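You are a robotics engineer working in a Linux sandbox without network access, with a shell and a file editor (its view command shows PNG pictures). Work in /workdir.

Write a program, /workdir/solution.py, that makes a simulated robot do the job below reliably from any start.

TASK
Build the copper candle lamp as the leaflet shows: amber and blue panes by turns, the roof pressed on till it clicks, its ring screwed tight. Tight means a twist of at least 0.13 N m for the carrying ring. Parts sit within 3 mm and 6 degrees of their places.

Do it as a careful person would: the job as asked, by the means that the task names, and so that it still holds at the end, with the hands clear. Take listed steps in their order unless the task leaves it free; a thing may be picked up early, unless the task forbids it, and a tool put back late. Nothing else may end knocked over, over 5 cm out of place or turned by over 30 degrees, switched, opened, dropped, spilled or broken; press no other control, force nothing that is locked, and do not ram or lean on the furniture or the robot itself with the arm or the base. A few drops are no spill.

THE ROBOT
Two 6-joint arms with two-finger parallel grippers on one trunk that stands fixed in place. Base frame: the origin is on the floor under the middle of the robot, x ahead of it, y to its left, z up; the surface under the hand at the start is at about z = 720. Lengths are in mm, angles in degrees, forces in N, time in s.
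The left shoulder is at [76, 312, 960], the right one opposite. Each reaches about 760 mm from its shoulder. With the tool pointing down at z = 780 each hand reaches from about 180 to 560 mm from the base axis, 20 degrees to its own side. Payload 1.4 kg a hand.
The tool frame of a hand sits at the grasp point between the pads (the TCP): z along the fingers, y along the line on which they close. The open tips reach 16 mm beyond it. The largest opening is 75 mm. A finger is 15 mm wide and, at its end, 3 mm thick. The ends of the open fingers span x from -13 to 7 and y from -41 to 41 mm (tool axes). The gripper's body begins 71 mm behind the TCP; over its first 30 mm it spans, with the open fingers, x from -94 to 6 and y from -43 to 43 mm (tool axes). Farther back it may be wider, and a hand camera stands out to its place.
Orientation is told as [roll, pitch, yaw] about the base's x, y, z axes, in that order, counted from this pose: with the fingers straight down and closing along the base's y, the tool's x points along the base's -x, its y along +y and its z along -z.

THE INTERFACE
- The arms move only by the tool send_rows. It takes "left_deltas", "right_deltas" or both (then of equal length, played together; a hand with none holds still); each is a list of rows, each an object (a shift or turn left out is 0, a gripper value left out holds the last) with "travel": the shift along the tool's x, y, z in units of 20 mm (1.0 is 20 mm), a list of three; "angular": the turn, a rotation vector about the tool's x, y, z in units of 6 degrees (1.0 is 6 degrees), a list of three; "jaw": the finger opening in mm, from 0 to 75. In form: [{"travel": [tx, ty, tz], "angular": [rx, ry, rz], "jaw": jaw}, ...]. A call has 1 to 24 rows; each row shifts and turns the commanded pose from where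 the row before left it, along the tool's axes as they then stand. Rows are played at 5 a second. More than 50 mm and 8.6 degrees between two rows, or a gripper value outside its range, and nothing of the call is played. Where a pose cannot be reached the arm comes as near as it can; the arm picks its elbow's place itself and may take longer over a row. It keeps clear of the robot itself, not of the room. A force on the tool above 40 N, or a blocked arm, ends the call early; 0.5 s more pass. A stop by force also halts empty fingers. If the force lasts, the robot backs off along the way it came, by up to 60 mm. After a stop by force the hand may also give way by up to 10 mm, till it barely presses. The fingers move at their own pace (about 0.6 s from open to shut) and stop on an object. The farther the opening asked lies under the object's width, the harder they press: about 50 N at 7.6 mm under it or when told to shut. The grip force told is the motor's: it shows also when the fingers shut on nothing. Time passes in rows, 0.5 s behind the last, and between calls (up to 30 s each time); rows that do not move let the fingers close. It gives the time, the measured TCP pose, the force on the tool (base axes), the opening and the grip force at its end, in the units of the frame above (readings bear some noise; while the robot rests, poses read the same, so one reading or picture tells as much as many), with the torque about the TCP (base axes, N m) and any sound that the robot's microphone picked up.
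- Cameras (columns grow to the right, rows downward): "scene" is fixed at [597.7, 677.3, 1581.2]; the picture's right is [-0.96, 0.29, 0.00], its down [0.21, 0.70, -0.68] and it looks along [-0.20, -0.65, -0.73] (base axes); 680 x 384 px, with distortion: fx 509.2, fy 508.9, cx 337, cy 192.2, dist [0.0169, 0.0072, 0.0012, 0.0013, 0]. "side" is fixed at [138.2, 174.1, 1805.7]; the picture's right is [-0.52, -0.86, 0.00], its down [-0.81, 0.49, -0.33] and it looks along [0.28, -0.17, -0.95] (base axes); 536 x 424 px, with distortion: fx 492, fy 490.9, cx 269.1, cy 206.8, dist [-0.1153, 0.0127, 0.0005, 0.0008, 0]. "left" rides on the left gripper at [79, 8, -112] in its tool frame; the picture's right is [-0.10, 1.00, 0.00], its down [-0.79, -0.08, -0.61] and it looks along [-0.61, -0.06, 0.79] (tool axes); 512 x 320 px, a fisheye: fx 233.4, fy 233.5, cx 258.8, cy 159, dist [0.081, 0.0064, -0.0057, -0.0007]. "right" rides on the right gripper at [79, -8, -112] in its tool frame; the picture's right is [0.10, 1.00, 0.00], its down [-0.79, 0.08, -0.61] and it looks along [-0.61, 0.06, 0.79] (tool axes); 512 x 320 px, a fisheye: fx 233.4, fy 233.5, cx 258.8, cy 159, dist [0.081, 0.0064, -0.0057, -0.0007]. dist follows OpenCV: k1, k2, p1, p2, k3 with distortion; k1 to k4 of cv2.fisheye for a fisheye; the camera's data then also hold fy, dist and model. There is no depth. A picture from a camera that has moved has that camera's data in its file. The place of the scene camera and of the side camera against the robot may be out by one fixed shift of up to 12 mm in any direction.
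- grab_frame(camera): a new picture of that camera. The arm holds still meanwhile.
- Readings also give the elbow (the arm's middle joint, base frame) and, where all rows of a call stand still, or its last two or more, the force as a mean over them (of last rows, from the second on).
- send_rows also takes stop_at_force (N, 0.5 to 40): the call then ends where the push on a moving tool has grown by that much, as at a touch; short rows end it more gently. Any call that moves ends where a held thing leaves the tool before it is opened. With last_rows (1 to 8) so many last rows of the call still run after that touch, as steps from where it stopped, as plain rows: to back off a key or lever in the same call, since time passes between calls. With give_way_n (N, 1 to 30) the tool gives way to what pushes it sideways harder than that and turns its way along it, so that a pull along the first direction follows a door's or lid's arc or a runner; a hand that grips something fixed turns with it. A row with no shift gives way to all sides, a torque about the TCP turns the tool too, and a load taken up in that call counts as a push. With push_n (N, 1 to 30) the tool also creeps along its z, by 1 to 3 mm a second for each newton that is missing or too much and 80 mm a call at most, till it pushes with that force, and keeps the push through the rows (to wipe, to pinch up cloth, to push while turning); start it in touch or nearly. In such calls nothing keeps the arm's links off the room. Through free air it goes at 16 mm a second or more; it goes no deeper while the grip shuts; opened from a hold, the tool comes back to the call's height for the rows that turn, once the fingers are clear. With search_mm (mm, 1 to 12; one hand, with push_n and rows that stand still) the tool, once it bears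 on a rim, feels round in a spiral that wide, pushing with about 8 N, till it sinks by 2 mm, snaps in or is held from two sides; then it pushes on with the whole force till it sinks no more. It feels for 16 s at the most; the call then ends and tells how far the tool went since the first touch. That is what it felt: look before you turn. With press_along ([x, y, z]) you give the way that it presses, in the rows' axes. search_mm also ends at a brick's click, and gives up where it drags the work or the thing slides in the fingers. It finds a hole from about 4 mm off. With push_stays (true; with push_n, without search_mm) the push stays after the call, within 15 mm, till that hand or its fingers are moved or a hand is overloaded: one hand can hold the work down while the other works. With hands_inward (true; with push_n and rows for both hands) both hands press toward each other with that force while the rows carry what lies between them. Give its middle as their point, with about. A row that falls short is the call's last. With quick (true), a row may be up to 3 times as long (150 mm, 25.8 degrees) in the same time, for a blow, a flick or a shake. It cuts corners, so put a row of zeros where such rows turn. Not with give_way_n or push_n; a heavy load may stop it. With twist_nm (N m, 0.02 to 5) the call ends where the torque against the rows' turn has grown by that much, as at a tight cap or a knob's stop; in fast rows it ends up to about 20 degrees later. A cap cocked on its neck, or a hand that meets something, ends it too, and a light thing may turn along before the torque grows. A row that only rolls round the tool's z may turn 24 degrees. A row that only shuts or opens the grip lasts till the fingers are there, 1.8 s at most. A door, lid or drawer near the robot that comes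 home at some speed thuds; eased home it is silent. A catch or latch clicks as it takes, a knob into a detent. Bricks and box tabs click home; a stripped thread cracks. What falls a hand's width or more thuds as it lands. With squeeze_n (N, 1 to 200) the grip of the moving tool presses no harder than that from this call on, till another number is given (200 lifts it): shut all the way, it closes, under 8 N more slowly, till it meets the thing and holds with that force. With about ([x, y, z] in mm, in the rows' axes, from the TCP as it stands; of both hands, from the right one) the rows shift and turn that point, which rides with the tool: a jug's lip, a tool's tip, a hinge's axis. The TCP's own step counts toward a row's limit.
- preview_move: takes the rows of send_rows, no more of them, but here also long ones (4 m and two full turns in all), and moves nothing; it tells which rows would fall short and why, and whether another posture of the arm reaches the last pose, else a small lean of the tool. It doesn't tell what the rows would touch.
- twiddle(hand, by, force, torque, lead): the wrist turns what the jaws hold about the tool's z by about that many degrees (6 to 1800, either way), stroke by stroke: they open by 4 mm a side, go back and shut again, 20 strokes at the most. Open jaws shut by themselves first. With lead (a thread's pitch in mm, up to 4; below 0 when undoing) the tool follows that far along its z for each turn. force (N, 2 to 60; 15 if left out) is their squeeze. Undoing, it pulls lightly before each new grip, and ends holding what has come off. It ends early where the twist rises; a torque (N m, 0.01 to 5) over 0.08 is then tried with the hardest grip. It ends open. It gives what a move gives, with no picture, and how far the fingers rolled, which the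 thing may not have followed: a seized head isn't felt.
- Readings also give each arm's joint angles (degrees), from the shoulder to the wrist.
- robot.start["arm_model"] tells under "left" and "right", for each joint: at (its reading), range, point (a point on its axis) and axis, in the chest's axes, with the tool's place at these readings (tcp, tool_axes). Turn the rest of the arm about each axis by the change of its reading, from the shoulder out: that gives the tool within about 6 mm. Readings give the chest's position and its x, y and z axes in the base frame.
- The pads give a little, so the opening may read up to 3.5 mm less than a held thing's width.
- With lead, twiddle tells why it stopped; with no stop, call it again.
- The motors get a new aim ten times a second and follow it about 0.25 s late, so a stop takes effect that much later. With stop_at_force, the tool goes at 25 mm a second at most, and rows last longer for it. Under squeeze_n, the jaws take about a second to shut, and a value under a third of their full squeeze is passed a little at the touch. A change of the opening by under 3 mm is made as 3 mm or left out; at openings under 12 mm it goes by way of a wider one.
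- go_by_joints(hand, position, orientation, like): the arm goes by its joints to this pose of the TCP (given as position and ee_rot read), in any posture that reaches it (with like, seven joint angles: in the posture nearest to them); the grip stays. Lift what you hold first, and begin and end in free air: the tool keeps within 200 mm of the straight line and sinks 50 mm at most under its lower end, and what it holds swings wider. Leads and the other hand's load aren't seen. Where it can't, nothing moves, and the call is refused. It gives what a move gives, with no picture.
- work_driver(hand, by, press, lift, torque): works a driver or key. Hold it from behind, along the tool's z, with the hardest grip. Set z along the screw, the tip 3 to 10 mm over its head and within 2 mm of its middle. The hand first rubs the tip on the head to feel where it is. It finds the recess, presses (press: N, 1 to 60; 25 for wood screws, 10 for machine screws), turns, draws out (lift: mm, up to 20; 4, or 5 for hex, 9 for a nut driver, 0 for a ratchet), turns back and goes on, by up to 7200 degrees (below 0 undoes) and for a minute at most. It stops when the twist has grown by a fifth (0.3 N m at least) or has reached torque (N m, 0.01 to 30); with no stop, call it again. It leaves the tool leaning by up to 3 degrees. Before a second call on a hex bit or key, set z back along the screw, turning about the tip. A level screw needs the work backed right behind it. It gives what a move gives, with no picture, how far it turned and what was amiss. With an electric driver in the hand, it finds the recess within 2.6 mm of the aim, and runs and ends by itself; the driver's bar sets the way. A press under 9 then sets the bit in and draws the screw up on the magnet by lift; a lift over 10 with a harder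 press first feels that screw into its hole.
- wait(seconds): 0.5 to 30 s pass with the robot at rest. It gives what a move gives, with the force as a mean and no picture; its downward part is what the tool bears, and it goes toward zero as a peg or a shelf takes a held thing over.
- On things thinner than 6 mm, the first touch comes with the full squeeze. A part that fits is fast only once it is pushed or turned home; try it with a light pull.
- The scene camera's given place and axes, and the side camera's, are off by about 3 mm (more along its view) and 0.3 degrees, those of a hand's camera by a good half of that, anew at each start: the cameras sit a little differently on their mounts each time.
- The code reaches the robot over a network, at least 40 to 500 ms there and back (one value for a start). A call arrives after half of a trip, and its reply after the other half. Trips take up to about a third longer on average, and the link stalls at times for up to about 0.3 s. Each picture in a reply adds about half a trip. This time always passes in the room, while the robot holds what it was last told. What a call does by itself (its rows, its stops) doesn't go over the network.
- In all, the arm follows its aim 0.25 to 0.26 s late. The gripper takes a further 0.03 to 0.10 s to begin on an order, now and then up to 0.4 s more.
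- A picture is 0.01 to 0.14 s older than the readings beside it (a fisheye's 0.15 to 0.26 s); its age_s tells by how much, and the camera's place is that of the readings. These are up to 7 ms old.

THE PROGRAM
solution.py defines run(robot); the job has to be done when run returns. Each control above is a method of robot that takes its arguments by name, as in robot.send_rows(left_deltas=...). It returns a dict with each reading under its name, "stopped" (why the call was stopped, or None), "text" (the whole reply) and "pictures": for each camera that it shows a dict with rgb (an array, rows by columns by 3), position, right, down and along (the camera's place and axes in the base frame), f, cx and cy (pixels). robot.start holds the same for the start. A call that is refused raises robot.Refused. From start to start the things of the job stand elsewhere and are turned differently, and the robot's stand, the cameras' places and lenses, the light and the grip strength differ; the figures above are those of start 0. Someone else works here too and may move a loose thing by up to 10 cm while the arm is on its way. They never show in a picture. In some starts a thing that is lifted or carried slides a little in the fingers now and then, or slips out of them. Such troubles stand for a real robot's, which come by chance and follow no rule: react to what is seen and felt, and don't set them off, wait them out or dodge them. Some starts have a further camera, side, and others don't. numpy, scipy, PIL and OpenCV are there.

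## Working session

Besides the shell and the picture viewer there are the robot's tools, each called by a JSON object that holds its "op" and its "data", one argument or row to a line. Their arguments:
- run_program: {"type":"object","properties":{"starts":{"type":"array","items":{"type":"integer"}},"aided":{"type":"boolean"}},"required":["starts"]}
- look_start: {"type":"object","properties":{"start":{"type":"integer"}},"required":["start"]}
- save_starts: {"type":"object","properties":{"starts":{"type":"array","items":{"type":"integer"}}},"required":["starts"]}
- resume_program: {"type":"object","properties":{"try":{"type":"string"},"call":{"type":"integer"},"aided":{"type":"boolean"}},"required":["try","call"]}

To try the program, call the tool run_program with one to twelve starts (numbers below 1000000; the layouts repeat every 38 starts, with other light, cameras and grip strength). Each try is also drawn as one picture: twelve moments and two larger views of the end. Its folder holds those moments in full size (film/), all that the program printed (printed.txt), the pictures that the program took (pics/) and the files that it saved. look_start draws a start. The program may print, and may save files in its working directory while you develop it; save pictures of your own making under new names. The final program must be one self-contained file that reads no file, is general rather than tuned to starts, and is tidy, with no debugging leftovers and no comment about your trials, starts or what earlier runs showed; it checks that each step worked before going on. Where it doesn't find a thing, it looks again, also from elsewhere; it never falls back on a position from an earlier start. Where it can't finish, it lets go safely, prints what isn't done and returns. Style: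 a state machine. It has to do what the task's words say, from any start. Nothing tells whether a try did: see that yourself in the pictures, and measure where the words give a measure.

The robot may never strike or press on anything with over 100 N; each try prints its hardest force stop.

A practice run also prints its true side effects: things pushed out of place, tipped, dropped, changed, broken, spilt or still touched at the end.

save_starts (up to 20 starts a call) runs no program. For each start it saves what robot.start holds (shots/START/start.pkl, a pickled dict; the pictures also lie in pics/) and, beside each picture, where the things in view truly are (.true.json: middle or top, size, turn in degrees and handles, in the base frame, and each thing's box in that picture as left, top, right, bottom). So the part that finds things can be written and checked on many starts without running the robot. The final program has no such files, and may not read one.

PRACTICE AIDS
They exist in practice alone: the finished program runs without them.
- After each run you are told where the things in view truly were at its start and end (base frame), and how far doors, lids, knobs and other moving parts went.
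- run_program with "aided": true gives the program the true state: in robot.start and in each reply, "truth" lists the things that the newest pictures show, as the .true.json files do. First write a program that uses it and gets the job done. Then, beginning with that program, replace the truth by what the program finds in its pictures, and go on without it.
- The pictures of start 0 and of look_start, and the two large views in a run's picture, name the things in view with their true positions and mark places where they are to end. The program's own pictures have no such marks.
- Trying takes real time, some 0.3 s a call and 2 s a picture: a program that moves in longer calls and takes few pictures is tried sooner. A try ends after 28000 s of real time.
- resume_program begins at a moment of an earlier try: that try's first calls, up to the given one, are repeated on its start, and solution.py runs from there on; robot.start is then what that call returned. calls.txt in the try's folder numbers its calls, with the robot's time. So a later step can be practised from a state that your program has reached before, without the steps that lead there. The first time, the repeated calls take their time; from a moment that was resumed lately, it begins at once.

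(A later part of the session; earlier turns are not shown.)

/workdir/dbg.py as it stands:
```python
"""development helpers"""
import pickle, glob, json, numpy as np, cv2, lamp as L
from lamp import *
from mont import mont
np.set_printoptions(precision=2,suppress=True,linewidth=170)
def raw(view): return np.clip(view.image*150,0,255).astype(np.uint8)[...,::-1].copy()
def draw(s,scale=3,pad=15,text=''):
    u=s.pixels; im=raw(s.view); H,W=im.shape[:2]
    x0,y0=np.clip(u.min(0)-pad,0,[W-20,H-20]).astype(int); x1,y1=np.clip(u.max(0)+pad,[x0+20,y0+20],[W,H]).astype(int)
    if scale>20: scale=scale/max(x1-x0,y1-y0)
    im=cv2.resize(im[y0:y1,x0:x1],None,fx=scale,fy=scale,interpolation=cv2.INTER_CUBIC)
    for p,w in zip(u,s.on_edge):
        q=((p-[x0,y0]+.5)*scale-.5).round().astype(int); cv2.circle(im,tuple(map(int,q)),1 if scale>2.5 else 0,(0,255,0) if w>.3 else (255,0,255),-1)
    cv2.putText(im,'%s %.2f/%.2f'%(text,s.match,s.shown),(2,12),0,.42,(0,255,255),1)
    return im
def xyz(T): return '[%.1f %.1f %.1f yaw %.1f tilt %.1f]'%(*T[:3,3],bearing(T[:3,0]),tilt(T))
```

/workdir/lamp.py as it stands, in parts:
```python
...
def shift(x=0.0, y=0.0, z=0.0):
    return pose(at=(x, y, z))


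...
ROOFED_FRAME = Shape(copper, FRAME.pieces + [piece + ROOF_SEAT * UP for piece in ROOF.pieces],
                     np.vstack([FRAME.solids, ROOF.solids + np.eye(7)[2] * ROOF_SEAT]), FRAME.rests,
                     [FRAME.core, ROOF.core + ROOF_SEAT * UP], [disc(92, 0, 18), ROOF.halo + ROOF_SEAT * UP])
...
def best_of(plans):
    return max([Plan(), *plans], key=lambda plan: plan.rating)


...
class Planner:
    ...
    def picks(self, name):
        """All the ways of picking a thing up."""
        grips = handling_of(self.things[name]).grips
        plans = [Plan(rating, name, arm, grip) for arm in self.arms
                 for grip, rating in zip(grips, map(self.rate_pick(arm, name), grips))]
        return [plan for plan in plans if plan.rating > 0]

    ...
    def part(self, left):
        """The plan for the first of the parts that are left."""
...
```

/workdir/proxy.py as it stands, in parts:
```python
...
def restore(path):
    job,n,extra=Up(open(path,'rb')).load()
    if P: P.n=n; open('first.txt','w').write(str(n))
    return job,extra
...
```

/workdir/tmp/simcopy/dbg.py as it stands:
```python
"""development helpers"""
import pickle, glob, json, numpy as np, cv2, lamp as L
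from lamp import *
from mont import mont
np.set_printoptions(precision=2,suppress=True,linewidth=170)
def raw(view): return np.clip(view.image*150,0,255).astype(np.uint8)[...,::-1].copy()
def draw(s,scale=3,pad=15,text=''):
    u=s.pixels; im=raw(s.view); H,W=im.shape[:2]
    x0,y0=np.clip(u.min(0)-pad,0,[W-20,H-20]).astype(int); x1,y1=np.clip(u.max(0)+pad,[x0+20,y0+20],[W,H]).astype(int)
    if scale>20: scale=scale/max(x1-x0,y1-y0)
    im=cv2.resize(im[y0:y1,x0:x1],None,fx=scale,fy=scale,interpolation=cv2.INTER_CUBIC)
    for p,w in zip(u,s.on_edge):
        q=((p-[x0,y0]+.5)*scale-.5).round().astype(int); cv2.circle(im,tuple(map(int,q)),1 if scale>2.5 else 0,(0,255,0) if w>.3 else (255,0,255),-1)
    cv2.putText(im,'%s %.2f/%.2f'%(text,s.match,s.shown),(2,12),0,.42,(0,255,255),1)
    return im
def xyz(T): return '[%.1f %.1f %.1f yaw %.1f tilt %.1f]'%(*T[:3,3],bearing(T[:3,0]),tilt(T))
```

```bash
cd /workdir && cp final.py solution.py && cmp solution.py tmp/final_062.py; cat runs/063_start146/printed.txt; grep -n -E "STATE|Setback|Not done|built|Traceback|Error" runs/063_start146/log.txt | tail -50 | cut -c1-200; ls runs/063_start146 | tr '\n' ' '
```

```text
60:[103] STATE slide_frame ['amber pane 1'] frame right 0.35 meet=False spot=[460.0 16.0 720.0 yaw 54.6 tilt 0.0] t=156
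69:[117] STATE choose ['amber pane 1'] frame right 0.35 meet=False spot=[460.0 16.0 720.0 yaw 54.6 tilt 0.0] t=184
70:[117] STATE slide_frame ['amber pane 1'] frame right 0.35 meet=False spot=[460.0 16.0 720.0 yaw 54.6 tilt 0.0] t=184
79:[131] STATE choose ['amber pane 1'] frame right 0.35 meet=False spot=[460.0 16.0 720.0 yaw 54.6 tilt 0.0] t=212
80:[131] STATE slide_frame ['amber pane 1'] frame right 0.35 meet=False spot=[460.0 16.0 720.0 yaw 54.6 tilt 0.0] t=212
88:[143] STATE choose ['amber pane 1'] frame right 0.35 meet=False spot=[460.0 16.0 720.0 yaw 54.6 tilt 0.0] t=238
89:[143] STATE pick ['amber pane 1'] amber pane 2 left 0.13 meet=False spot=None t=238
97:[156] STATE put_in ['amber pane 1'] amber pane 2 left 0.13 meet=False spot=None t=258
117:[173] STATE choose ['amber pane 1'] amber pane 2 left 0.13 meet=False spot=None t=278
118:[173] STATE pick ['amber pane 1'] amber pane 3 left 0.32 meet=False spot=None t=278
127:[187] STATE put_in ['amber pane 1'] amber pane 3 left 0.32 meet=False spot=None t=294
201:[240] STATE choose ['amber pane 1'] amber pane 3 left 0.32 meet=False spot=None t=351
202:[240] STATE pick ['amber pane 1'] amber pane 1 left 0.33 meet=False spot=None t=351
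210:[252] STATE put_in ['amber pane 1'] amber pane 1 left 0.33 meet=False spot=None t=366
269:[295] STATE choose ['blue pane 1'] amber pane 1 left 0.33 meet=False spot=None t=412
270:[295] STATE pick ['blue pane 1'] blue pane 3 left 0.33 meet=False spot=None t=412
279:[309] STATE put_in ['blue pane 1'] blue pane 3 left 0.33 meet=False spot=None t=428
308:[332] STATE choose ['blue pane 1'] blue pane 3 left 0.33 meet=False spot=None t=454
309:[332] STATE pick ['blue pane 1'] blue pane 1 left 0.33 meet=False spot=None t=454
317:[344] STATE put_in ['blue pane 1'] blue pane 1 left 0.33 meet=False spot=None t=468
334:[359] STATE choose ['blue pane 2'] blue pane 1 left 0.33 meet=False spot=None t=488
335:[359] STATE pick ['blue pane 2'] blue pane 2 left 0.34 meet=False spot=None t=488
343:[371] STATE put_in ['blue pane 2'] blue pane 2 left 0.34 meet=False spot=None t=504
363:[388] STATE choose ['roof'] blue pane 2 left 0.34 meet=False spot=None t=525
364:[388] STATE pick ['roof'] roof right 0.94 meet=False spot=None t=525
372:[401] STATE put_in ['roof'] roof right 0.94 meet=False spot=None t=545
389:[417] STATE press_roof ['roof'] roof right 0.94 meet=False spot=None t=586
401:[442] STATE choose ['ring'] roof left 0.43 meet=False spot=None t=615
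402:[442] Setback: no hand can put the ring in
403:[442] STATE recover ['ring'] none t=615
406:[446] STATE choose ['ring'] none t=621
407:[446] Setback: no hand can put the ring in
408:[446] STATE recover ['ring'] none t=621
411:[449] STATE choose ['ring'] none t=626
412:[449] Setback: no hand can put the ring in
413:[449] STATE recover ['ring'] none t=626
416:[452] STATE choose ['ring'] none t=630
417:[452] Setback: no hand can put the ring in
418:[452] STATE recover ['ring'] none t=630
421:[455] STATE choose ['ring'] none t=634
422:[455] Setback: no hand can put the ring in
423:[455] STATE recover ['ring'] none t=634
426:[458] STATE choose ['ring'] none t=638
427:[458] Setback: no hand can put the ring in
428:[458] STATE recover ['ring'] none t=638
431:[461] STATE choose ['ring'] none t=642
432:[461] Setback: no hand can put the ring in
433:[461] STATE withdraw ['ring'] none t=642
436:[464] STATE report ['ring'] none t=648
437:[464] Not done: the ring is not put in; the ring is not screwed tight
calls.txt film film.png log.pkl log.txt pics printed.txt snap_choose103.pkl snap_choose117.pkl snap_choose131.pkl snap_choose143.pkl snap_choose173.pkl snap_choose240.pkl snap_choose295.pkl snap_choose332.pkl snap_choose359.pkl snap_choose388.pkl snap_choose44.pkl snap_choose442.pkl snap_choose446.pkl snap_choose449.pkl snap_choose452.pkl snap_choose455.pkl snap_choose458.pkl snap_choose461.pkl snap_choose56.pkl snap_choose79.pkl snap_press_roof417.pkl snap_put_in156.pkl snap_put_in187.pkl snap_put_in252.pkl snap_put_in309.pkl snap_put_in344.pkl snap_put_in371.pkl snap_put_in401.pkl snap_put_in67.pkl snap_put_in91.pkl snap_recover442.pkl snap_recover446.pkl snap_recover449.pkl snap_recover452.pkl snap_recover455.pkl snap_recover458.pkl solution.py tiles.pkl 
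```

View /workdir/runs/063_start146/film.png

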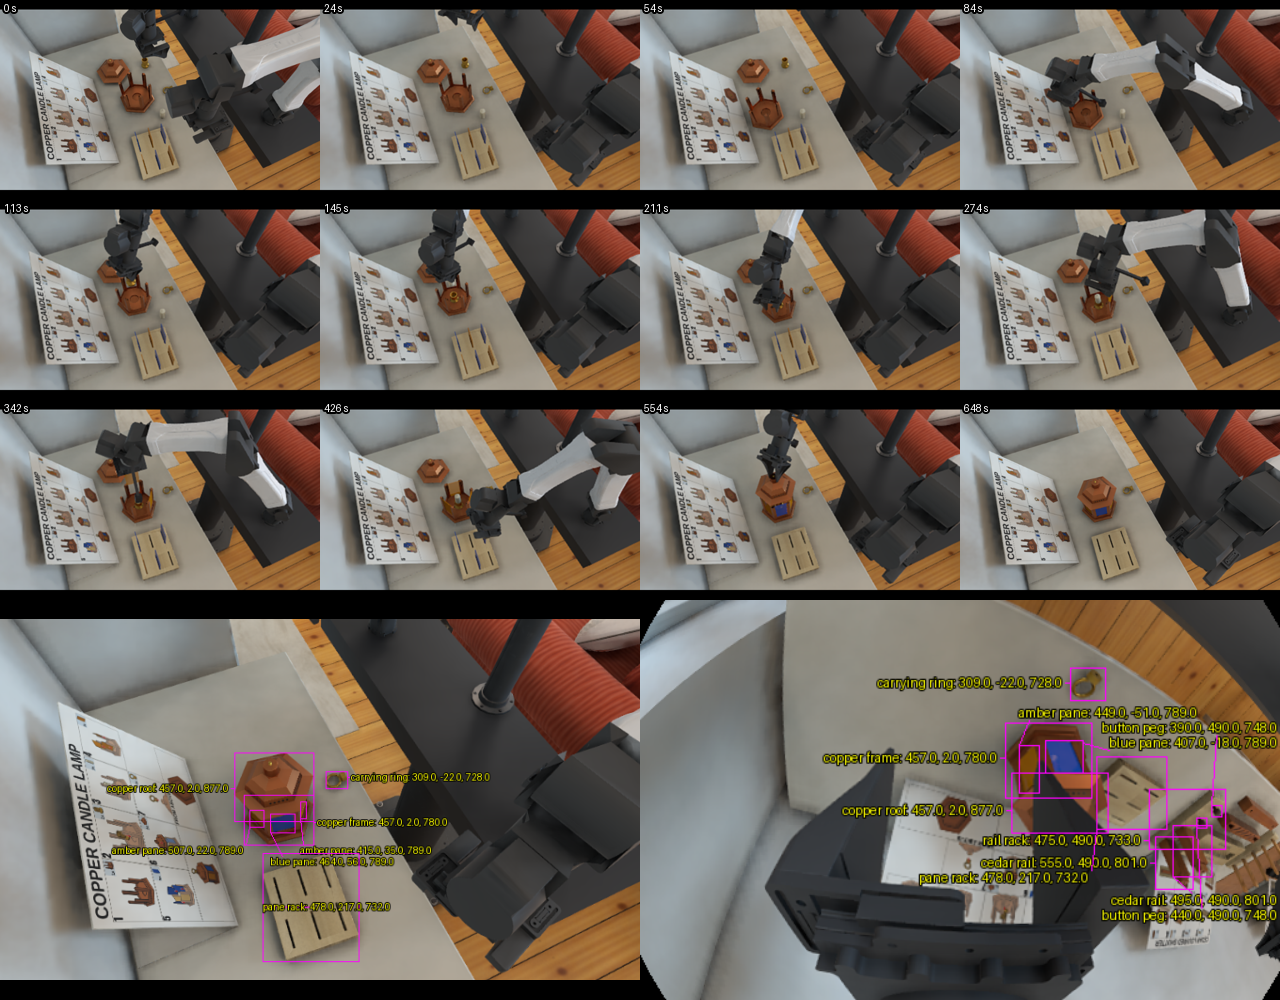

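```bash
cd /workdir && sed -n 1,100p runs/063_start146/log.txt | cut -c1-170; grep -n "MOST_MOVES\|MOST_SETBACKS" final.py | head
```

```text
[0] STATE survey ['holder'] none t=0
[44] cand roof 20 [(0.73, 0.87, 503, -213, 0), (0.3, 0.87, 503, -213, 0), (0.14, 0.36, 504, -214, 0)]
[44] cand rack 20 [(0.54, 0.95, 469, 223, 0), (0.27, 0.6, 520, 222, 0), (0.16, 0.37, 464, 140, 0)]
[44] cand holder 20 [(0.51, 0.9, 350, -194, 0), (0.21, 0.56, 350, -217, 95), (0.18, 0.89, 351, -191, 0)]
[44] cand ring 20 [(0.63, 0.88, 283, -15, 102), (0.09, 0.23, 292, -27, 102), (0.08, 0.25, 296, -18, 102)]
[44] cand candle 20 [(0.45, 0.7, 381, 93, 0), (0.1, 0.77, 381, 93, 0), (0.03, 0.37, 357, 426, 0)]
[44] STATE choose ['holder'] none t=69
[44] STATE slide_frame ['holder'] frame left 0.46 meet=False spot=[460.0 -32.0 720.0 yaw 50.3 tilt 0.0] t=69
[45]   jaws left 38 -> 37.9 N 0.0
[47]   see frame 0.87/0.64 [518.4 20.7 719.5 yaw 26.2 tilt 0.4] 
[49]   see frame 0.86/0.61 [518.1 20.2 719.9 yaw 26.5 tilt 0.4] 
[51]   see frame 0.73/0.57 [517.9 20.2 719.9 yaw 26.0 tilt 0.7] 
[52]   jaws left 0 -> 18.5 N 57.4
[54]   jaws left 38 -> 38.4 N 0.0
[56]   see frame 0.87/0.53 [462.4 -28.0 721.8 yaw 50.5 tilt 0.5] 
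[56] STATE choose ['holder'] frame left 0.46 meet=False spot=[460.0 -32.0 720.0 yaw 50.3 tilt 0.0] t=91
[56] STATE pick ['holder'] holder right 0.46 meet=False spot=None t=91
[58]   jaws right 50 -> 49.9 N 0.0
[60]   see holder 0.90/1.00 [349.2 -192.8 719.1 yaw 0.5 tilt 0.1] 
[62]   see holder 0.90/0.99 [349.0 -192.8 718.9 yaw -0.8 tilt 0.1] 
[64]   see holder 0.91/0.98 [349.2 -192.9 718.4 yaw -1.8 tilt 0.2] 
[65]   jaws right 0 -> 29.3 N 33.2
[67]   see held holder 0.93/0.73 ('grip', array([ 3.4,  0.7, 21.5]), 'tilt 0.6') 
[67] STATE put_in ['holder'] holder right 0.46 meet=False spot=None t=109
[69]   see frame 0.92/0.65 [463.7 -24.0 720.2 yaw 50.7 tilt 0.1] 
[69]   rel [-4.9 -2.6 139.5 yaw -0.5 tilt 0.4] F [-3.4, -2.1, -1.4] lag [-0.2 -1.7  2.9] true 
[71]   see frame 0.92/0.65 [463.3 -23.9 719.9 yaw 50.6 tilt 0.2] 
[71]   rel [-1.2 -1.2 138.1 yaw -0.2 tilt 0.1] F [-2.1, -1.4, -0.6] lag [ 0.2 -1.6  4.3] true 
[73]   see frame 0.76/0.53 [463.5 -23.3 719.1 yaw 50.7 tilt 0.1] 
[73]   rel [-0.8 0.1 45.4 yaw -0.1 tilt 0.1] F [0.3, 0.4, 0.0] lag [-0.8  0.1  4.6] true 
[75]   see frame 0.80/0.44 [463.3 -23.4 719.1 yaw 50.8 tilt 0.1] 
[75]   rel [0.5 -0.0 28.9 yaw -0.1 tilt 0.1] F [-0.1, -0.5, -0.4] lag [-0.1  0.2  4.8] true 
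[76]   press (6,) {'rows': 10} [-3.3, -1.7, 6.0] None []
[77]   see frame 0.85/0.41 [463.3 -23.5 718.0 yaw 50.7 tilt 0.4] 
[77]   rel [0.8 0.1 13.1 yaw -0.0 tilt 0.6] F [-3.3, -1.7, 6.0] lag [0. 0. 0.] true 
[78]   jaws right 39 -> 39.1 N 0.0
[79] STATE choose ['candle'] holder right 0.46 meet=False spot=None t=126
[79] STATE pick ['candle'] candle right 0.80 meet=False spot=None t=126
[80]   jaws right 42 -> 42.2 N 0.0
[82]   see candle 0.73/0.91 [381.9 96.1 721.0 yaw 6.4 tilt 0.2] 
[84]   see candle 0.72/0.92 [379.7 97.9 720.3 yaw -2.7 tilt 0.2] 
[86]   see candle 0.79/0.84 [380.1 97.9 720.6 yaw -7.8 tilt 0.1] 
[88]   see candle 0.64/0.86 [379.8 97.4 720.6 yaw -4.8 tilt 0.1] 
[89]   jaws right 0 -> 20.9 N 28.2
[91]   see held candle 0.54/0.49 ('grip', array([ 1. ,  0.1, 16.2]), 'tilt 0.2') 
[91] STATE put_in ['candle'] candle right 0.80 meet=False spot=None t=140
[93]   see frame 0.94/0.73 [462.9 -22.1 719.8 yaw 50.9 tilt 0.1] 
[93]   rel [-0.1 0.2 135.3 yaw -85.9 tilt 0.9] F [-3.4, -2.6, -0.4] lag [-0.5  0.8  2.1] true 
[95]   see frame 0.94/0.73 [463.7 -23.2 720.6 yaw 50.6 tilt 0.1] 
[95]   rel [1.5 1.8 131.5 yaw -85.5 tilt 0.3] F [2.9, 2.6, 0.7] lag [ 0.3  1.6 -0.7] true 
[97]   see frame 0.91/0.65 [463.6 -23.4 719.5 yaw 50.5 tilt 0.1] 
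[97]   rel [0.3 -0.3 85.0 yaw -85.6 tilt 0.2] F [0.7, -0.8, 1.0] lag [-0.6  0.4  4.9] true 
[99]   see frame 0.86/0.62 [463.6 -23.2 719.2 yaw 50.6 tilt 0.1] 
[99]   rel [0.7 0.4 68.2 yaw -85.6 tilt 0.1] F [-0.3, -0.5, 1.0] lag [0.1 0.6 4.9] true 
[100]   press (6,) {'rows': 10} [-1.6, -1.0, 3.3] None []
[101]   see frame 0.80/0.56 [463.7 -23.8 718.7 yaw 50.4 tilt 0.1] 
[101]   rel [1.3 0.4 41.3 yaw -85.6 tilt 0.3] F [-1.6, -1.0, 3.3] lag [0. 0. 0.] true 
[102]   jaws right 31 -> 30.7 N 0.1
[103] STATE choose ['amber pane 1'] candle right 0.80 meet=False spot=None t=156
[103] STATE slide_frame ['amber pane 1'] frame right 0.35 meet=False spot=[460.0 16.0 720.0 yaw 54.6 tilt 0.0] t=156
[104]   jaws right 38 -> 37.9 N 0.0
[106]   see frame 0.95/0.61 [463.2 -25.2 720.2 yaw 50.6 tilt 0.2] 
[108]   see frame 0.92/0.61 [462.5 -25.0 719.6 yaw 50.6 tilt 0.3] 
[110]   see frame 0.75/0.62 [463.0 -24.3 719.7 yaw 50.0 tilt 0.3] 
[112]   see frame 0.83/0.61 [462.9 -24.3 719.9 yaw 50.6 tilt 0.3] 
[113]   jaws right 0 -> 18.7 N 57.1
[115]   jaws right 38 -> 38.4 N 0.0
[117]   see frame 0.78/0.44 [458.1 9.1 720.7 yaw 56.9 tilt 0.2] 
[117] STATE choose ['amber pane 1'] frame right 0.35 meet=False spot=[460.0 16.0 720.0 yaw 54.6 tilt 0.0] t=184
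[117] STATE slide_frame ['amber pane 1'] frame right 0.35 meet=False spot=[460.0 16.0 720.0 yaw 54.6 tilt 0.0] t=184
[118]   jaws right 38 -> 38.4 N 0.0
[120]   see frame 0.87/0.62 [458.0 8.2 720.7 yaw 57.2 tilt 0.1] 
[122]   see frame 0.88/0.62 [457.6 8.6 719.9 yaw 57.2 tilt 0.2] 
[124]   see frame 0.77/0.61 [457.9 8.6 720.0 yaw 56.9 tilt 0.3] 
[126]   see frame 0.81/0.59 [457.9 8.2 719.9 yaw 57.0 tilt 0.3] 
[127]   jaws right 0 -> 18.5 N 56.5
[129]   jaws right 38 -> 38.4 N 0.0
[131]   see frame 0.71/0.45 [455.6 12.4 721.2 yaw 54.7 tilt 0.1] 
[131] STATE choose ['amber pane 1'] frame right 0.35 meet=False spot=[460.0 16.0 720.0 yaw 54.6 tilt 0.0] t=212
[131] STATE slide_frame ['amber pane 1'] frame right 0.35 meet=False spot=[460.0 16.0 720.0 yaw 54.6 tilt 0.0] t=212
[132]   jaws right 38 -> 38.4 N 0.1
[134]   see frame 0.90/0.61 [455.8 11.5 721.0 yaw 54.9 tilt 0.2] 
[136]   see frame 0.87/0.59 [455.6 11.6 720.0 yaw 54.9 tilt 0.3] 
[138]   see frame 0.81/0.59 [455.4 11.8 720.1 yaw 54.8 tilt 0.3] 
[139]   jaws right 0 -> 18.7 N 57.1
[141]   jaws right 38 -> 38.4 N 0.1
[143]   see frame 0.80/0.49 [455.6 13.0 720.8 yaw 55.8 tilt 0.3] 
[143] STATE choose ['amber pane 1'] frame right 0.35 meet=False spot=[460.0 16.0 720.0 yaw 54.6 tilt 0.0] t=238
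[143] STATE pick ['amber pane 1'] amber pane 2 left 0.13 meet=False spot=None t=238
[145]   jaws left 66 -> 66.5 N 0.2
[147]   see amber pane 2 0.89/0.70 [465.7 183.2 727.9 yaw 176.0 tilt 0.8] 
[149]   see amber pane 2 0.91/0.64 [465.6 182.3 727.5 yaw 175.8 tilt 0.7] 
[151]   see amber pane 2 0.91/0.59 [465.2 182.1 727.3 yaw 175.8 tilt 0.9] 
[153]   see amber pane 2 0.91/0.60 [465.6 182.1 727.6 yaw 175.9 tilt 1.0] 
[154]   jaws left 0 -> 52.6 N 15.8
[156]   see held amber pane 2 0.95/0.81 ('grip', array([ 7.1,  0.5, 44.5]), 'tilt 0.7') 
[156] STATE put_in ['amber pane 1'] amber pane 2 left 0.13 meet=False spot=None t=258
[158]   see held amber pane 2 0.89/0.81 ('grip', array([ 7.2,  0.5, 44.5]), 'tilt 0.6') 
[158]   see frame 0.88/0.54 [456.5 12.2 720.1 yaw 55.9 tilt 0.2] 
[158]   rel [0.4 59.3 138.5 yaw 89.7 tilt 0.4] F [-2.9, 2.2, -1.9] lag [-2.8  2.3  3.8] true 
2075:MOST_SETBACKS, MOST_MOVES, MOST_STROKES = 6, 3, 40
2103:                state = self.report if state == self.withdraw else self.recover if self.setbacks <= MOST_SETBACKS else self.withdraw
2121:        if self.plan.rating < HANDY and self.moves < MOST_MOVES:
```

```bash
cd /workdir && sed -n 1502,1845p final.py
```

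```text
class Planner:
    """Chooses arms, grips and places."""

    def __init__(self, job):
        self.arms, self.room, self.things = list(job.arms.values()), job.room, job.room.things

    def rate_pick(self, arm, name):
        """A function that rates a grip on a thing where it stands."""
        thing = self.things[name]
        handling = handling_of(thing)
        free_space, when_shut = (arm.gauge(opening, ignore=(name,), alone=True) for opening in (handling.gape, handling.width - 4))

        def rate(grip):
            tool = thing.pose @ grip
            rating = comfort(arm, [tool, tool @ STANDOFF, shift(z=handling.lift) @ tool], free_space)
            return rating if rating > 0 and when_shut(arm.joints_for(tool)).min() > 0 else 0
        return rate

    def rate_place(self, arm, name):
        """A function that rates a grip and a seat for putting a part in."""
        frame, shape = self.things["frame"].pose, SHAPES[name]
        handling = HANDLING[shape]
        free_space, known = arm.gauge(handling.width + 8, ignore=(name,), alone=True), {}

        def rate(grip, seat):
            hand = seat @ grip
            key = tuple(np.round(hand, 2).ravel())
            if key not in known:
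                moves = [shift(z=z) for z in np.linspace(drop_height(shape, hand), handling.hover, 4)]
                if shape is RING:
                    moves += [turn(z=-share * FIRST_STROKE) for share in (0.5, 1)]
                between_posts = shape in (HOLDER, CANDLE) and abs(wrap(bearing(hand[:3, 1]), 60)) > 8
                known[key] = 0 if between_posts else max(comfort(arm, [frame @ move @ hand for move in moves], free_space), 0)
            return known[key]
        return rate

    def picks(self, name):
        """All the ways of picking a thing up."""
        grips = handling_of(self.things[name]).grips
        plans = [Plan(rating, name, arm, grip) for arm in self.arms
                 for grip, rating in zip(grips, map(self.rate_pick(arm, name), grips))]
        return [plan for plan in plans if plan.rating > 0]

    def fitting(self, name, seats):
        """The best way of taking a part to one of its seats."""
        rates = {arm: self.rate_place(arm, name) for arm in self.arms}

        def placing(arm, grip):
            return max(rates[arm](grip, seat) for seat in seats)

        if not self.things[name].lying:
            return best_of(plan._replace(rating=plan.rating * placing(plan.arm, plan.grip), seats=seats)
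                           for plan in self.picks(name))
        ends = (STANDING, PANE_FLIP) if name in RACK_SLOTS else (STANDING,)
        takes = {arm: [Plan(placing(arm, grip), name, arm, end @ grip) for grip in HANDLING[SHAPES[name]].grips for end in ends]
                 for arm in self.arms}
        plans = [plan._replace(rating=plan.rating * best_of(takes[plan.arm.other]).rating) for plan in self.picks(name)]
        for plan in sorted(plans, key=lambda plan: -plan.rating):
            meeting = self.meeting(plan, takes[plan.arm.other])
            if meeting:
                return plan._replace(seats=seats, meeting=meeting)
        return Plan()

    def meeting(self, pick, takes):
        """The giver's pose and the taker's grip for passing a part from hand to hand; None if there are none."""
        giver, taker = pick.arm, pick.arm.other
        gapes = LYING[SHAPES[pick.name]].gape, HANDLING[SHAPES[pick.name]].gape
        hand = hand_spheres(pick.grip, gapes[0])
        takes = [take for take in takes if take.rating > 0 and spheres_apart(hand, hand_spheres(take.grip, gapes[1])) > 4]
        inward, choices = -np.sign(SHOULDER[giver.side][1]), []
        for *at, yaw, lean, roll in MEETINGS if takes else ():
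            tool = tool_pose(at, inward * yaw, lean) @ turn(z=roll)
            margin = min(giver.margin(tool, tool @ STANDOFF), 25)
            for take in takes if margin > 8 else ():
                other = tool @ inverse(pick.grip) @ take.grip
                score = take.rating * min(margin, taker.margin(other, other @ STANDOFF) - 3) * (1300 - at[2])
                choices.append((score, tool, other, take.grip))
        distances = self.room.gauge()
        for score, tool, other, grip in sorted(choices, key=lambda choice: -choice[0]):
            both = giver.spheres(giver.joints_for(tool), gapes[0]), taker.spheres(taker.joints_for(other), gapes[1])
            if score > 0 and spheres_apart(*both) > 3 and all((distances(centres) - radii).min() > 35 for centres, radii in both):
                return tool, grip
        return None

    def pane(self, left):
        """The plan for the handiest pane of the colour that is due, rated by the hardest of all that are left."""
        filled = {round((bearing(self.things[name].place[:3, 3]) - 30) / 60) % 6: name for name in RACK_SLOTS if name not in left}
        orders = [list(zip(left, order)) for order in itertools.permutations(set(range(6)) - set(filled))
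                  if len({(k + ("blue" in name)) % 2 for k, name in [*zip(order, left), *filled.items()]}) == 1]
        plans = {(name, k): self.fitting(name, [SLOTS[k], SLOTS[k] @ turn(z=180)]) for name, k in set().union(*orders)}
        best = max(([plans[pair] for pair in order] for order in orders), key=lambda scheme: sorted(plan.rating for plan in scheme))
        due = best_of(plan for plan in best if SHAPES.get(plan.name) is SHAPES[left[0]])
        return due._replace(rating=min(plan.rating for plan in best))

    def part(self, left):
        """The plan for the first of the parts that are left."""
        if left[0] not in RACK_SLOTS:
            return self.fitting(left[0], HANDLING[SHAPES[left[0]]].seats)
        plan = self.pane([name for name in left if name in RACK_SLOTS])
        if self.can_slide(left) and plan.rating > 0:
            rating = min(plan.rating, self.outlook("roof"), self.outlook("ring"), 2 * HANDY)
            return plan._replace(rating=rating * 0.4 ** self.drawbacks())
        return plan

    @staticmethod
    def can_slide(left):
        """The frame is slid by a post, which the fingers can't get round once panes are in."""
        return set(RACK_SLOTS) <= set(left)

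    def outlook(self, name):
        """How well the handier arm could put a part in, wherever that part now stands."""
        handling = HANDLING[SHAPES[name]]
        return max(rate(grip, seat) for rate in (self.rate_place(arm, name) for arm in self.arms)
                   for grip in handling.grips for seat in handling.seats)

    def drawbacks(self):
        """Counts one if the lamp would stand too far off for either hand to turn its ring, and one if it would block that ring."""
        frame = self.things["frame"]
        far = max(np.linalg.norm((frame.centre - shoulder)[:2]) for shoulder in SHOULDER.values()) > 535
        frame.shape = ROOFED_FRAME
        blocked = best_of(self.picks("ring")).rating < HANDY
        frame.shape = FRAME
        return int(far) + int(blocked)

    def pressing(self):
        """The plan for pressing on the roof's knob: the wrist gives the least where the hand leans the least."""
        plan = best_of(pick._replace(rating=pick.rating * pick.grip[2, 2] ** 16) for pick in self.picks("frame"))
        if plan.arm is None:
            raise Trouble("no hand can press the roof on")
        return plan._replace(name="roof", seats=HANDLING[ROOF].seats)

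    def stroke(self, snug):
        """The arm, handling, grip and angle for the next turn of the ring; a snug one would slip in a grip on its rim."""
        ring, strokes = self.things["ring"].pose, []
        for arm, handling in itertools.product(self.arms, [HANDLING[RING]] + [RING_BY_RIM] * (not snug)):
            free_space = arm.gauge(handling.gape, ignore=("ring",), alone=True)
            for grip in handling.grips:
                rating, way = 1, gap(arm.pose, ring @ grip)[0]
                for angle in range(0, 181, 15):
                    tool = ring @ turn(z=-angle) @ grip
                    rating = min(rating, comfort(arm, [tool, shift(z=handling.lift) @ tool], free_space))
                    if rating > 0 and angle >= 30:
                        strokes.append((angle * rating / (200 + way), arm, handling, grip, angle))
        if not strokes:
            raise Trouble("no hand can turn the ring")
        return max(strokes, key=lambda stroke: stroke[0])[1:]

    # -- handier places

    def free_spots(self, shape, ignore=()):
        """Points of the table near the robot that have room for a shape, in mixed order but the cramped ones last."""
        spots = lattice(np.arange(max(self.room.front + 40, 280), 560, 20), np.arange(self.room.right + 110, 320, 20), (TABLE,))
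        spots = np.random.default_rng(0).permutation(spots)
        room = self.room.gauge(ignore=("table", *ignore))(spots + 10 * UP).min(0) - np.ptp(shape.hull, axis=0)[:2].max() / 2
        return spots[room > 15][np.argsort(-np.minimum(room[room > 15], 45), kind="stable")]

    def free_place(self, arm, like, further=()):
        """A pose over a free spot, as high and as tilted as another, to which an arm can bring its part; None if there is none."""
        shape, grip, free_space = arm.held.shape, inverse(arm.held.place), arm.gauge(arm.reading("opening") + 10)
        places = [shift(*spot[:2]) @ turn(z=yaw) @ shift(*-apply(like, shape.centre)[:2]) @ like
                  for spot in self.free_spots(shape) for yaw in (0, 45, -45)]
        return next((where for where in [*places, *further]
                     if comfort(arm, [where @ grip, shift(z=30) @ where @ grip], free_space) > 0.05), None)

    def moving(self, left):
        """A way of setting the next part down where it is handier."""
        if left[0] in RACK_SLOTS:
            return Plan()
        thing, picks = self.things[left[0]], self.picks(left[0])
        here, middle, best = thing.pose, thing.centre, Plan()
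        for spot, yaw in zip(self.free_spots(thing.shape, left[:1])[:25], itertools.cycle((0, 40, -40, 80, -80))):
            thing.pose = shift(*spot[:2]) @ turn(z=yaw) @ shift(*-middle[:2]) @ here
            rates = {arm: self.rate_pick(arm, left[0]) for arm in self.arms}
            plan = best_of(pick._replace(rating=pick.rating * rates[pick.arm](pick.grip), spot=thing.pose) for pick in picks)
            if plan.rating > best.rating:
                best = best_of([best, plan._replace(rating=plan.rating * self.part(left).rating)])
            if best.rating > HANDY:
                break
        thing.pose = here
        return best

    def frame_spots(self):
        """Free places that the frame can be slid to, the handiest first."""
        frame = self.things["frame"]
        here = frame.pose[:3, 3] * [1, 1, 0] + TABLE * UP
        others = {name: thing for name, thing in self.things.items() if frame not in (thing, thing.parent)}
        distances = solids_gauge([(thing.pose, thing.shape.solids) for thing in others.values()])
        spots = lattice(np.arange(max(self.room.front + 72, 290), 560, 8), np.arange(-200, 280, 8), (TABLE,))
        room = distances(np.linspace(here, spots, 15).reshape(-1, 3) + 10 * UP).reshape(15, -1)
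        free = (room[-1] > 92) & (room.min(0) > min(86, room[0, 0] - 1))
        far = {side: np.linalg.norm((spots - shoulder)[:, :2], axis=1) for side, shoulder in SHOULDER.items()}
        cost = np.maximum(far["left"] - 400, 0) + np.maximum(far["right"] - 510, 0) + 0.1 * np.linalg.norm(spots - here, axis=1)
        for name in others.keys() & {"holder", "candle", "ring"}:
            cost += np.maximum(150 - np.linalg.norm(spots - others[name].centre, axis=1), 0)
        yaw = bearing(frame.pose[:3, 0])
        return [shift(*spot) @ turn(z=yaw + wrap(bearing(spot - SHOULDER["left"]) + 30 - yaw, 60))
                for spot in spots[free][np.argsort(cost[free])][:40:4]]

    def sliding(self, left):
        """A way of sliding the frame to a handier place, rated by the plan for the next part from there."""
        frame, picks = self.things["frame"], self.picks("frame") if self.can_slide(left) else []
        inside = [name for name, thing in self.things.items() if frame in (thing, thing.parent)]
        free_space = {arm: arm.gauge(HANDLING[FRAME].gape, ignore=inside, alone=True) for arm in self.arms}
        here, best, blocked = frame.pose, Plan(), not self.picks(left[0])
        for spot in self.frame_spots():
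            way = [between(here, spot, share) for share in (0.3, 0.6, 1)] + [shift(z=30) @ spot]
            eases = (comfort(pick.arm, [each @ pick.grip for each in way], free_space[pick.arm]) for pick in picks)
            plan = best_of(pick._replace(rating=pick.rating * ease) for pick, ease in zip(picks, eases))
            if plan.rating > 0:
                frame.pose = spot
                rating = self.part(left).rating or 0.04 * bool(blocked and self.picks(left[0]))
                best = best_of([best, plan._replace(rating=rating, spot=spot)])
                frame.pose = here
                if best.rating > HANDY:
                    break
        return best


# ---------------------------------------------------------------- handling the parts

TIGHT = 0.25
CLICK = "snap"
HEIGHT_BIAS = 1.5
WIGGLE = [(0, 0), (0, 2), (-1, 3), (1, 4), (-1.5, 5), (1.5, 6), (0, 6)]


def untwisted(shape, where, like):
    """For a round part, the same pose turned about its own axis to be nearest to another."""
    if shape not in (HOLDER, CANDLE):
        return where
    return where @ turn(z=bearing((inverse(where) @ like)[:3, 0]))


class Worker:
    """Carries the plans out, by sight and feel."""

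    def __init__(self, job):
        self.scout, self.planner, self.things, self.sounds = job.scout, job.planner, job.room.things, job.sounds

    @property
    def frame(self):
        return self.things["frame"]

    # -- picking up and letting go

    def check_place(self, arm, name, again=False):
        """Sights a thing that the hand is making for; tells how far that moved its record."""
        thing, before = self.things[name], self.things[name].pose
        self.scout.sight(arm.look(), name, again=again)
        thing.pose = untwisted(thing.shape, thing.pose, before)
        return gap(before, thing.pose)[0]

    def close_in(self, arm, name, grip, tolerance):
        """Moves the hand, by sight, to a pose given in a thing's frame."""
        thing = self.things[name]
        arm.nudge(thing.pose @ grip @ inverse(arm.pose))
        for _ in range(3):
            if self.check_place(arm, name, again=True) > 12:
                raise Lost(name)
            if np.linalg.norm((inverse(arm.pose) @ thing.pose @ grip)[:3, 3] * [0.7, 1, 0.6]) < tolerance:
                return
            arm.nudge(thing.pose @ grip @ inverse(arm.pose))

    def grasp(self, arm, name, grip):
        thing = self.things[name]
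        handling = handling_of(thing)
        arm.other.park()
        arm.jaws(handling.gape)
        if thing.askew:
            self.scout.look_over(arm, name)
        arm.travel(thing.pose @ grip @ STANDOFF)
        self.check_place(arm, name, again=thing.askew)
        self.close_in(arm, name, grip @ shift(z=-22), 3)
        self.close_in(arm, name, grip, 1.8)
        if handling.dip:
            arm.glide(arm.aim @ shift(z=handling.dip), speed=20, rest=1)
        if not arm.close_on(handling):
            raise Lost(name)

    def pick(self, arm, name, grip):
        self.grasp(arm, name, grip)
        thing = self.things.pop(name)
        arm.hold(name, thing.pose)
        arm.glide(shift(z=handling_of(thing).lift) @ arm.aim, rest=1)
        self.scout.sight_held(arm.look(), arm, JUST_GRIPPED)

    def hand_over(self, giver, meeting, grip):
        taker, handling = giver.other, HANDLING[giver.held.shape]
        taker.jaws(handling.gape)
        giver.travel(meeting)
        taker.travel(giver.held.pose @ grip @ STANDOFF)
        for back in (22, 0, 0):
            self.scout.sight_held(taker.look(), giver, FROM_OTHER_HAND)
            taker.nudge(giver.held.pose @ grip @ shift(z=-back) @ inverse(taker.pose))
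        if not taker.close_on(handling):
            raise Trouble(f"the {taker.side} hand did not get hold of the {giver.held_name}")
        where = giver.held.pose
        taker.hold(giver.held_name, where if where[:3, 2] @ taker.pose[:3, 2] < 0 else where @ PANE_FLIP)
        giver.release(14)
        giver.glide(giver.aim @ STANDOFF, rest=1)
        self.scout.sight_held(giver.look(), taker, FROM_OTHER_HAND)

    def let_go(self, arm, place, parent=None):
        """Opens the fingers, draws the hand back and records the part at a place."""
        self.things[arm.held_name] = Thing(arm.held.shape, place, parent)
        arm.release()
        arm.glide(shift(z=30) @ arm.aim, rest=1)

    def set_down(self, arm, where):
        arm.travel(shift(z=30) @ where @ inverse(arm.held.place))
        arm.nudge(shift(z=-2) @ where @ inverse(arm.held.pose))
        self.let_go(arm, where)

    def put_aside(self, arm):
        """Sets the held part down on a free spot of the table, the way it is nearest to resting, or a pane in the rack."""
        name, rack = arm.held_name, self.things["rack"]
        slots = [slot @ turn(z=yaw) for slot in self.scout.free_slots(name) for yaw in (0, 180)] if name in RACK_SLOTS else []
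        where = self.planner.free_place(arm, settled(arm.held.shape, arm.held.pose), [rack.pose @ slot for slot in slots])
        if where is None:
            raise Trouble(f"there is no place for the {name}")
        self.set_down(arm, where)
        return name

    def inspect(self, arm):
        """Looks at the held part anew, with the bare table behind it; tells whether it may go on in this grip."""
        lowest = apply(arm.held.pose, arm.held.shape.hull)[:, 2].min()
        where = self.planner.free_place(arm, shift(z=TABLE + 60 - lowest) @ arm.held.pose)
        if where is None:
            return True
        arm.travel(where @ inverse(arm.held.place))
        return self.scout.sight_held(arm.look(), arm, JUST_GRIPPED).match > 0.5 and arm.held.shape is not CANDLE

    def slide_frame(self, arm, grip, spot):
        self.grasp(arm, "frame", grip)
        handling, hand = HANDLING[FRAME], inverse(self.frame.pose) @ arm.aim
        way = [shift(z=handling.lift) @ between(self.frame.pose, spot, share) for share in np.linspace(0, 1, 5)] + [spot]
        stopped = arm.glide(*[where @ hand for where in way], speed=50, spin=15, rest=1)
        self.frame.pose = arm.aim @ inverse(hand)
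        arm.release(20)
        arm.glide(shift(z=30) @ arm.aim, rest=1)
        if stopped:
            raise Lost("frame")
        self.scout.sight(arm.look(), "frame")
```

```bash
cd /workdir && sed -n 1985,2076p final.py; sed -n 2152,2184p final.py; sed -n 1314,1337p final.py; cat dev_resume.py; cat tmp/sim4.py 2>/dev/null || cat sim4.py
```

```text
    def press_roof(self, arm, grip):
        """Presses on the knob, harder and harder, until the roof clicks; else takes the roof off again."""
        self.grasp(arm, "frame", grip)
        start = arm.aim
        for _ in range(20):
            force = np.array(arm.reading("force"))
            if CLICK in self.sounds or force[2] > 34:
                break
            arm.glide(shift(*0.5 * force[:2], -2.5) @ arm.aim, rest=2)
        arm.glide(start, speed=30, rest=1)
        if CLICK not in self.sounds:
            self.frame.shape = FRAME
            arm.hold("roof", self.frame.pose @ shift(z=ROOF_SEAT))
            raise Trouble("the roof does not click")
        arm.release(20)
        arm.glide(shift(z=40) @ arm.aim, rest=1)
        self.scout.sight(arm.look(), "frame")

    # -- the ring

    def measure_ring(self, arm):
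        """Takes the held ring's place over the stud from the side, and the lamp's from the hand's own camera."""
        view = arm.other.look()
        self.scout.sight_held(view, arm, FROM_OTHER_HAND)
        self.scout.sight(view, "frame")
        seen = inverse(self.frame.pose) @ arm.held.pose
        view = arm.look()
        self.scout.sight(view, "frame")
        place = inverse(arm.pose) @ self.frame.pose @ seen
        lean = np.degrees(np.arctan2(place[0, 2], place[2, 2]))
        arm.held.place = shift(place[0, 3], 0, place[2, 3]) @ turn(y=lean) @ turn(z=0 if place[1, 1] > 0 else 180)
        self.scout.sight_across(view, arm)

    def fit_ring(self, arm, seat):
        """Sets the ring on the stud and gives it its first turn."""
        handling = HANDLING[RING]
        self.post_observer(arm, apply(self.frame.pose, seat[:3, 3]), (15, 25, 35, 45))
        self.measure_ring(arm)
        for feel in ({}, {"search_mm": 3}, {"search_mm": 3}, {"search_mm": 4}):
            self.align(arm, shift(z=handling.entry + 10) @ seat, 2)
            self.measure_ring(arm)
            self.align(arm, shift(z=handling.entry + 3) @ seat, 1.0)
            arm.press(4, rows=8, **feel)
            place = self.scout.ring_on_stud(arm.look(), arm.held.pose)
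            if place is not None and place[2, 3] < THREAD_START + 1.5:
                break
            arm.lift_off(18)
        else:
            raise Trouble("the ring does not go on the stud")
        arm.other.park()
        self.things["ring"] = Thing(RING, place, self.frame)
        arm.held = arm.held_name = None
        self.turn_ring(arm, handling, FIRST_STROKE)

    def check_ring(self, arm, turned=0):
        if not self.scout.sight_ring(arm.look(), turned):
            raise Lost("ring")

    def grip_ring(self, arm, handling, grip):
        ring = self.things["ring"]
        arm.other.park()
        arm.jaws(handling.gape)
        arm.travel(shift(z=handling.lift) @ ring.pose @ grip)
        for _ in range(2):
            self.check_ring(arm)
            if gap(ring.pose @ grip, arm.pose)[1] > 20:
                raise Trouble("the ring is not turned as it was")
            arm.nudge(ring.pose @ grip @ inverse(arm.pose))
        if not arm.close_on(handling):
            raise Trouble("the fingers did not close on the ring")

    def turn_ring(self, arm, handling, angle):
        """Gives the ring a stroke; tells whether it is snug, as it resists, and tight, as it takes the whole lamp along."""
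        ring, yaw = self.things["ring"], bearing(self.frame.pose[:3, 0])
        gone = arm.twist(ring.pose[:3, 3], angle, 5, twist_nm=0.2)
        snug = bool(arm.job.reply["stopped"])
        if gone < angle - 10 and handling is not RING_BY_RIM:
            gone += arm.twist(ring.pose[:3, 3], min(25, angle - gone), 2.5)
        torque = arm.reading("ft_torque")[2]
        ring.place = ring.place @ turn(z=-gone)
        arm.jaws(handling.gape)
        arm.glide(shift(z=handling.lift) @ arm.aim, rest=1)
        self.check_ring(arm, min(gone, 44))
        taken_along = 8 < (yaw - bearing(self.frame.pose[:3, 0])) % 60 < 52
        return snug, handling is not RING_BY_RIM and torque > TIGHT and taken_along and ring.place[2, 3] < THREAD_START - 1


# ---------------------------------------------------------------- the job

ORDER = ("holder", "candle", *RACK_SLOTS, "roof", "ring")
MOST_SETBACKS, MOST_MOVES, MOST_STROKES = 6, 3, 40

    def put_in(self):
        arm, worker = self.holding, self.worker
        fit = {HOLDER: worker.fit_inside, CANDLE: worker.fit_inside, ROOF: worker.fit_roof, RING: worker.fit_ring}
        self.sounds.clear()
        fit.get(arm.held.shape, worker.fit_pane)(arm, worker.carry(arm, self.plan.seats))
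        return self.press_roof if self.left[0] == "roof" else self.next_part

    def press_roof(self):
        self.plan = self.planner.pressing()
        self.worker.press_roof(self.plan.arm, self.plan.grip)
        return self.next_part

    def next_part(self):
        self.left.remove(self.plan.name)
        self.note_progress()
        return self.choose

    def note_progress(self):
        self.setbacks = self.moves = 0
        for arm in self.arms.values():
            arm.mishaps.clear()

    def screw(self):
        self.strokes += 1
        if self.strokes > MOST_STROKES:
            return self.withdraw
        arm, handling, grip, angle = self.planner.stroke(self.snug)
        self.worker.grip_ring(arm, handling, grip)
        self.snug, self.tight = self.worker.turn_ring(arm, handling, angle)
        self.note_progress()
        return self.withdraw if self.tight else self.screw

    def recover(self):
    def hiding(self, view, name):
        """The things that may stand between the camera and a thing, or share its colour."""
        thing, eye = self.things[name], view.camera[:3, 3]
        depth = np.linalg.norm(thing.centre - eye)
        found = [other for other in self.others(name) if other is not thing.parent and not (thing.askew and other.shape is RACK)
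                 and (np.linalg.norm(other.centre - eye) < depth or other.shape.colour is thing.shape.colour)]
        return found + [arm.held for arm in self.job.arms.values() if arm.held]

    def sight(self, view, name, turned=0, again=False):
        """Brings the record of a thing up to date from a view; it may have been turned clockwise.

        A thing that is looked at again keeps its record if too little of it shows.
        """
        thing, view = self.things[name], view.without(self.hiding(view, name))
        spread = IN_RACK if thing.parent else ASKEW if thing.askew else ON_TABLE
        guess = settled(thing.shape, thing.pose) if spread is ON_TABLE else thing.pose
        sighting = max((Sighting(view, thing.shape, guess @ turn(z=-yaw), spread, (9, 6, 4, 3, 2, 2))
                        for yaw in np.arange(0, turned + 1, 11)), key=lambda each: each.match)
        if sighting.match > 0.45 and sighting.support > 14:
            thing.pose = sighting.pose
        elif not (again and (sighting.match > 0.2 or sighting.shown < 0.2)):
            raise Lost(name)
        return sighting

import sys; sys.path.insert(0,'/workdir')
from proxy import *
def main(p):
    lines=[l.split() for l in open('/workdir/resume.txt') if l.strip()]
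    path,*opts=min(lines,key=lambda l: np.abs(np.subtract(Up(open('/workdir/runs/'+l[0],'rb')).load()[0].reply['left_position']+[0],p.start['left_position']+[0])).sum()+np.abs(np.subtract(Up(open('/workdir/runs/'+l[0],'rb')).load()[0].reply['right_position'],p.start['right_position'])).sum())
    job,name=restore('/workdir/runs/'+path)
    job.__dict__.setdefault('snug',False); job.scout.room=job.room
    stop=[o for o in opts if o.isdigit()]
    for o in opts:
        if o.startswith('lost:'):
            job.reply=p.start; job.setbacks=0; job.trouble=Lost(o[5:]); name='recover'
            for a in job.arms.values():
                if a.held: job.things[a.held_name]=Thing(a.held.shape,shift(*eval(opts[-1]),TABLE))
                a.held=a.held_name=None; a.mishaps.clear(); a.resume()
    first=getattr(job,name)
    job.survey=lambda: (job.__dict__.pop('survey'), first())[1]
    if stop:
        n=len(job.left)-int(stop[0]); g=Job.choose
        Job.choose=lambda j: j.withdraw if len(j.left)<=n else g(j)
    job.run()
def run(robot): guarded(robot,main)
from sim3 import *
cases=[l.split()[1:4] for l in open('tmp/s3a.txt') if l.startswith('False') and l.split()[1]!='rack']+[['holder','13',k] for k in '012']+[['holder','31','1'],['ring','7','0'],['ring','7','2']]
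moves=[0]
for nm in ('move_part','slide_frame'):
    def w(j,g=getattr(Job,nm)): moves[0]+=1; return g(j)
    setattr(Job,nm,w)
for name,n,seed in cases[int(sys.argv[1])::2]:
    S=snaps(int(n)); t=time.time(); moves[0]=0; r=trial(int(n),S,name,int(seed)); builtins.print(*r[:-1],[x[:22] for x in r[-1] if x],'moves',moves[0],'%.0fs'%(time.time()-t),flush=True)
```

```bash
cd /workdir && cat > tmp/t146.py <<'E'
import sys,time; sys.path.insert(0,'/workdir')
from proxy import *
for tag in ('choose103','choose117','choose143','choose388','choose442'):
    job,_=restore(f'runs/063_start146/snap_{tag}.pkl'); P_=job.planner; fr=job.things['frame']
    sh=fr.shape
    a=best_of(P_.picks('ring')).rating
    fr.shape=ROOFED_FRAME; b=best_of(P_.picks('ring')).rating; fr.shape=sh
    print(tag,xyz(fr.pose),'ring',xyz(job.things['ring'].pose),'pick now %.2f roofed %.2f'%(a,b),'front',job.room.front)
here=fr.pose
for dy in (-40,-20,0,20,40,60):
    row=[]
    for dx in (-10,0,10,20,30,40):
        fr.pose=shift(dx,dy)@here; row.append('%.2f/%.2f'%(best_of(P_.picks('ring')).rating,P_.part(['ring']).rating))
    print(dy,row)
E
python tmp/t146.py
```

```text
choose103 [463.7 -23.8 718.7 yaw 50.4 tilt 0.1] ring [283.4 -15.2 733.4 yaw 88.2 tilt 102.5] pick now 0.57 roofed 0.57 front 252.0
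choose117 [458.1 9.1 720.7 yaw 56.9 tilt 0.2] ring [283.4 -15.2 733.4 yaw 88.2 tilt 102.5] pick now 0.57 roofed 0.04 front 252.0
choose143 [455.6 13.0 720.8 yaw 55.8 tilt 0.3] ring [283.4 -15.2 733.4 yaw 88.2 tilt 102.5] pick now 0.57 roofed 0.00 front 252.0
choose388 [456.2 9.7 721.7 yaw 56.2 tilt 0.2] ring [283.4 -15.2 733.4 yaw 88.2 tilt 102.5] pick now 0.57 roofed 0.00 front 252.0
choose442 [453.6 8.4 720.6 yaw 52.9 tilt 0.2] ring [283.4 -15.2 733.4 yaw 88.2 tilt 102.5] pick now 0.00 roofed 0.00 front 252.0
-40 ['0.00/0.00', '0.00/0.00', '0.57/0.56', '0.57/0.56', '0.57/0.56', '0.63/0.62']
-20 ['0.00/0.00', '0.00/0.00', '0.57/0.56', '0.57/0.56', '0.57/0.56', '0.63/0.62']
0 ['0.00/0.00', '0.00/0.00', '0.57/0.56', '0.57/0.56', '0.57/0.56', '0.63/0.62']
20 ['0.00/0.00', '0.00/0.00', '0.57/0.56', '0.57/0.56', '0.57/0.56', '0.63/0.62']
40 ['0.00/0.00', '0.24/0.24', '0.57/0.56', '0.57/0.56', '0.63/0.62', '0.63/0.62']
60 ['0.23/0.23', '0.57/0.56', '0.57/0.56', '0.63/0.62', '0.63/0.62', '0.63/0.62']
```

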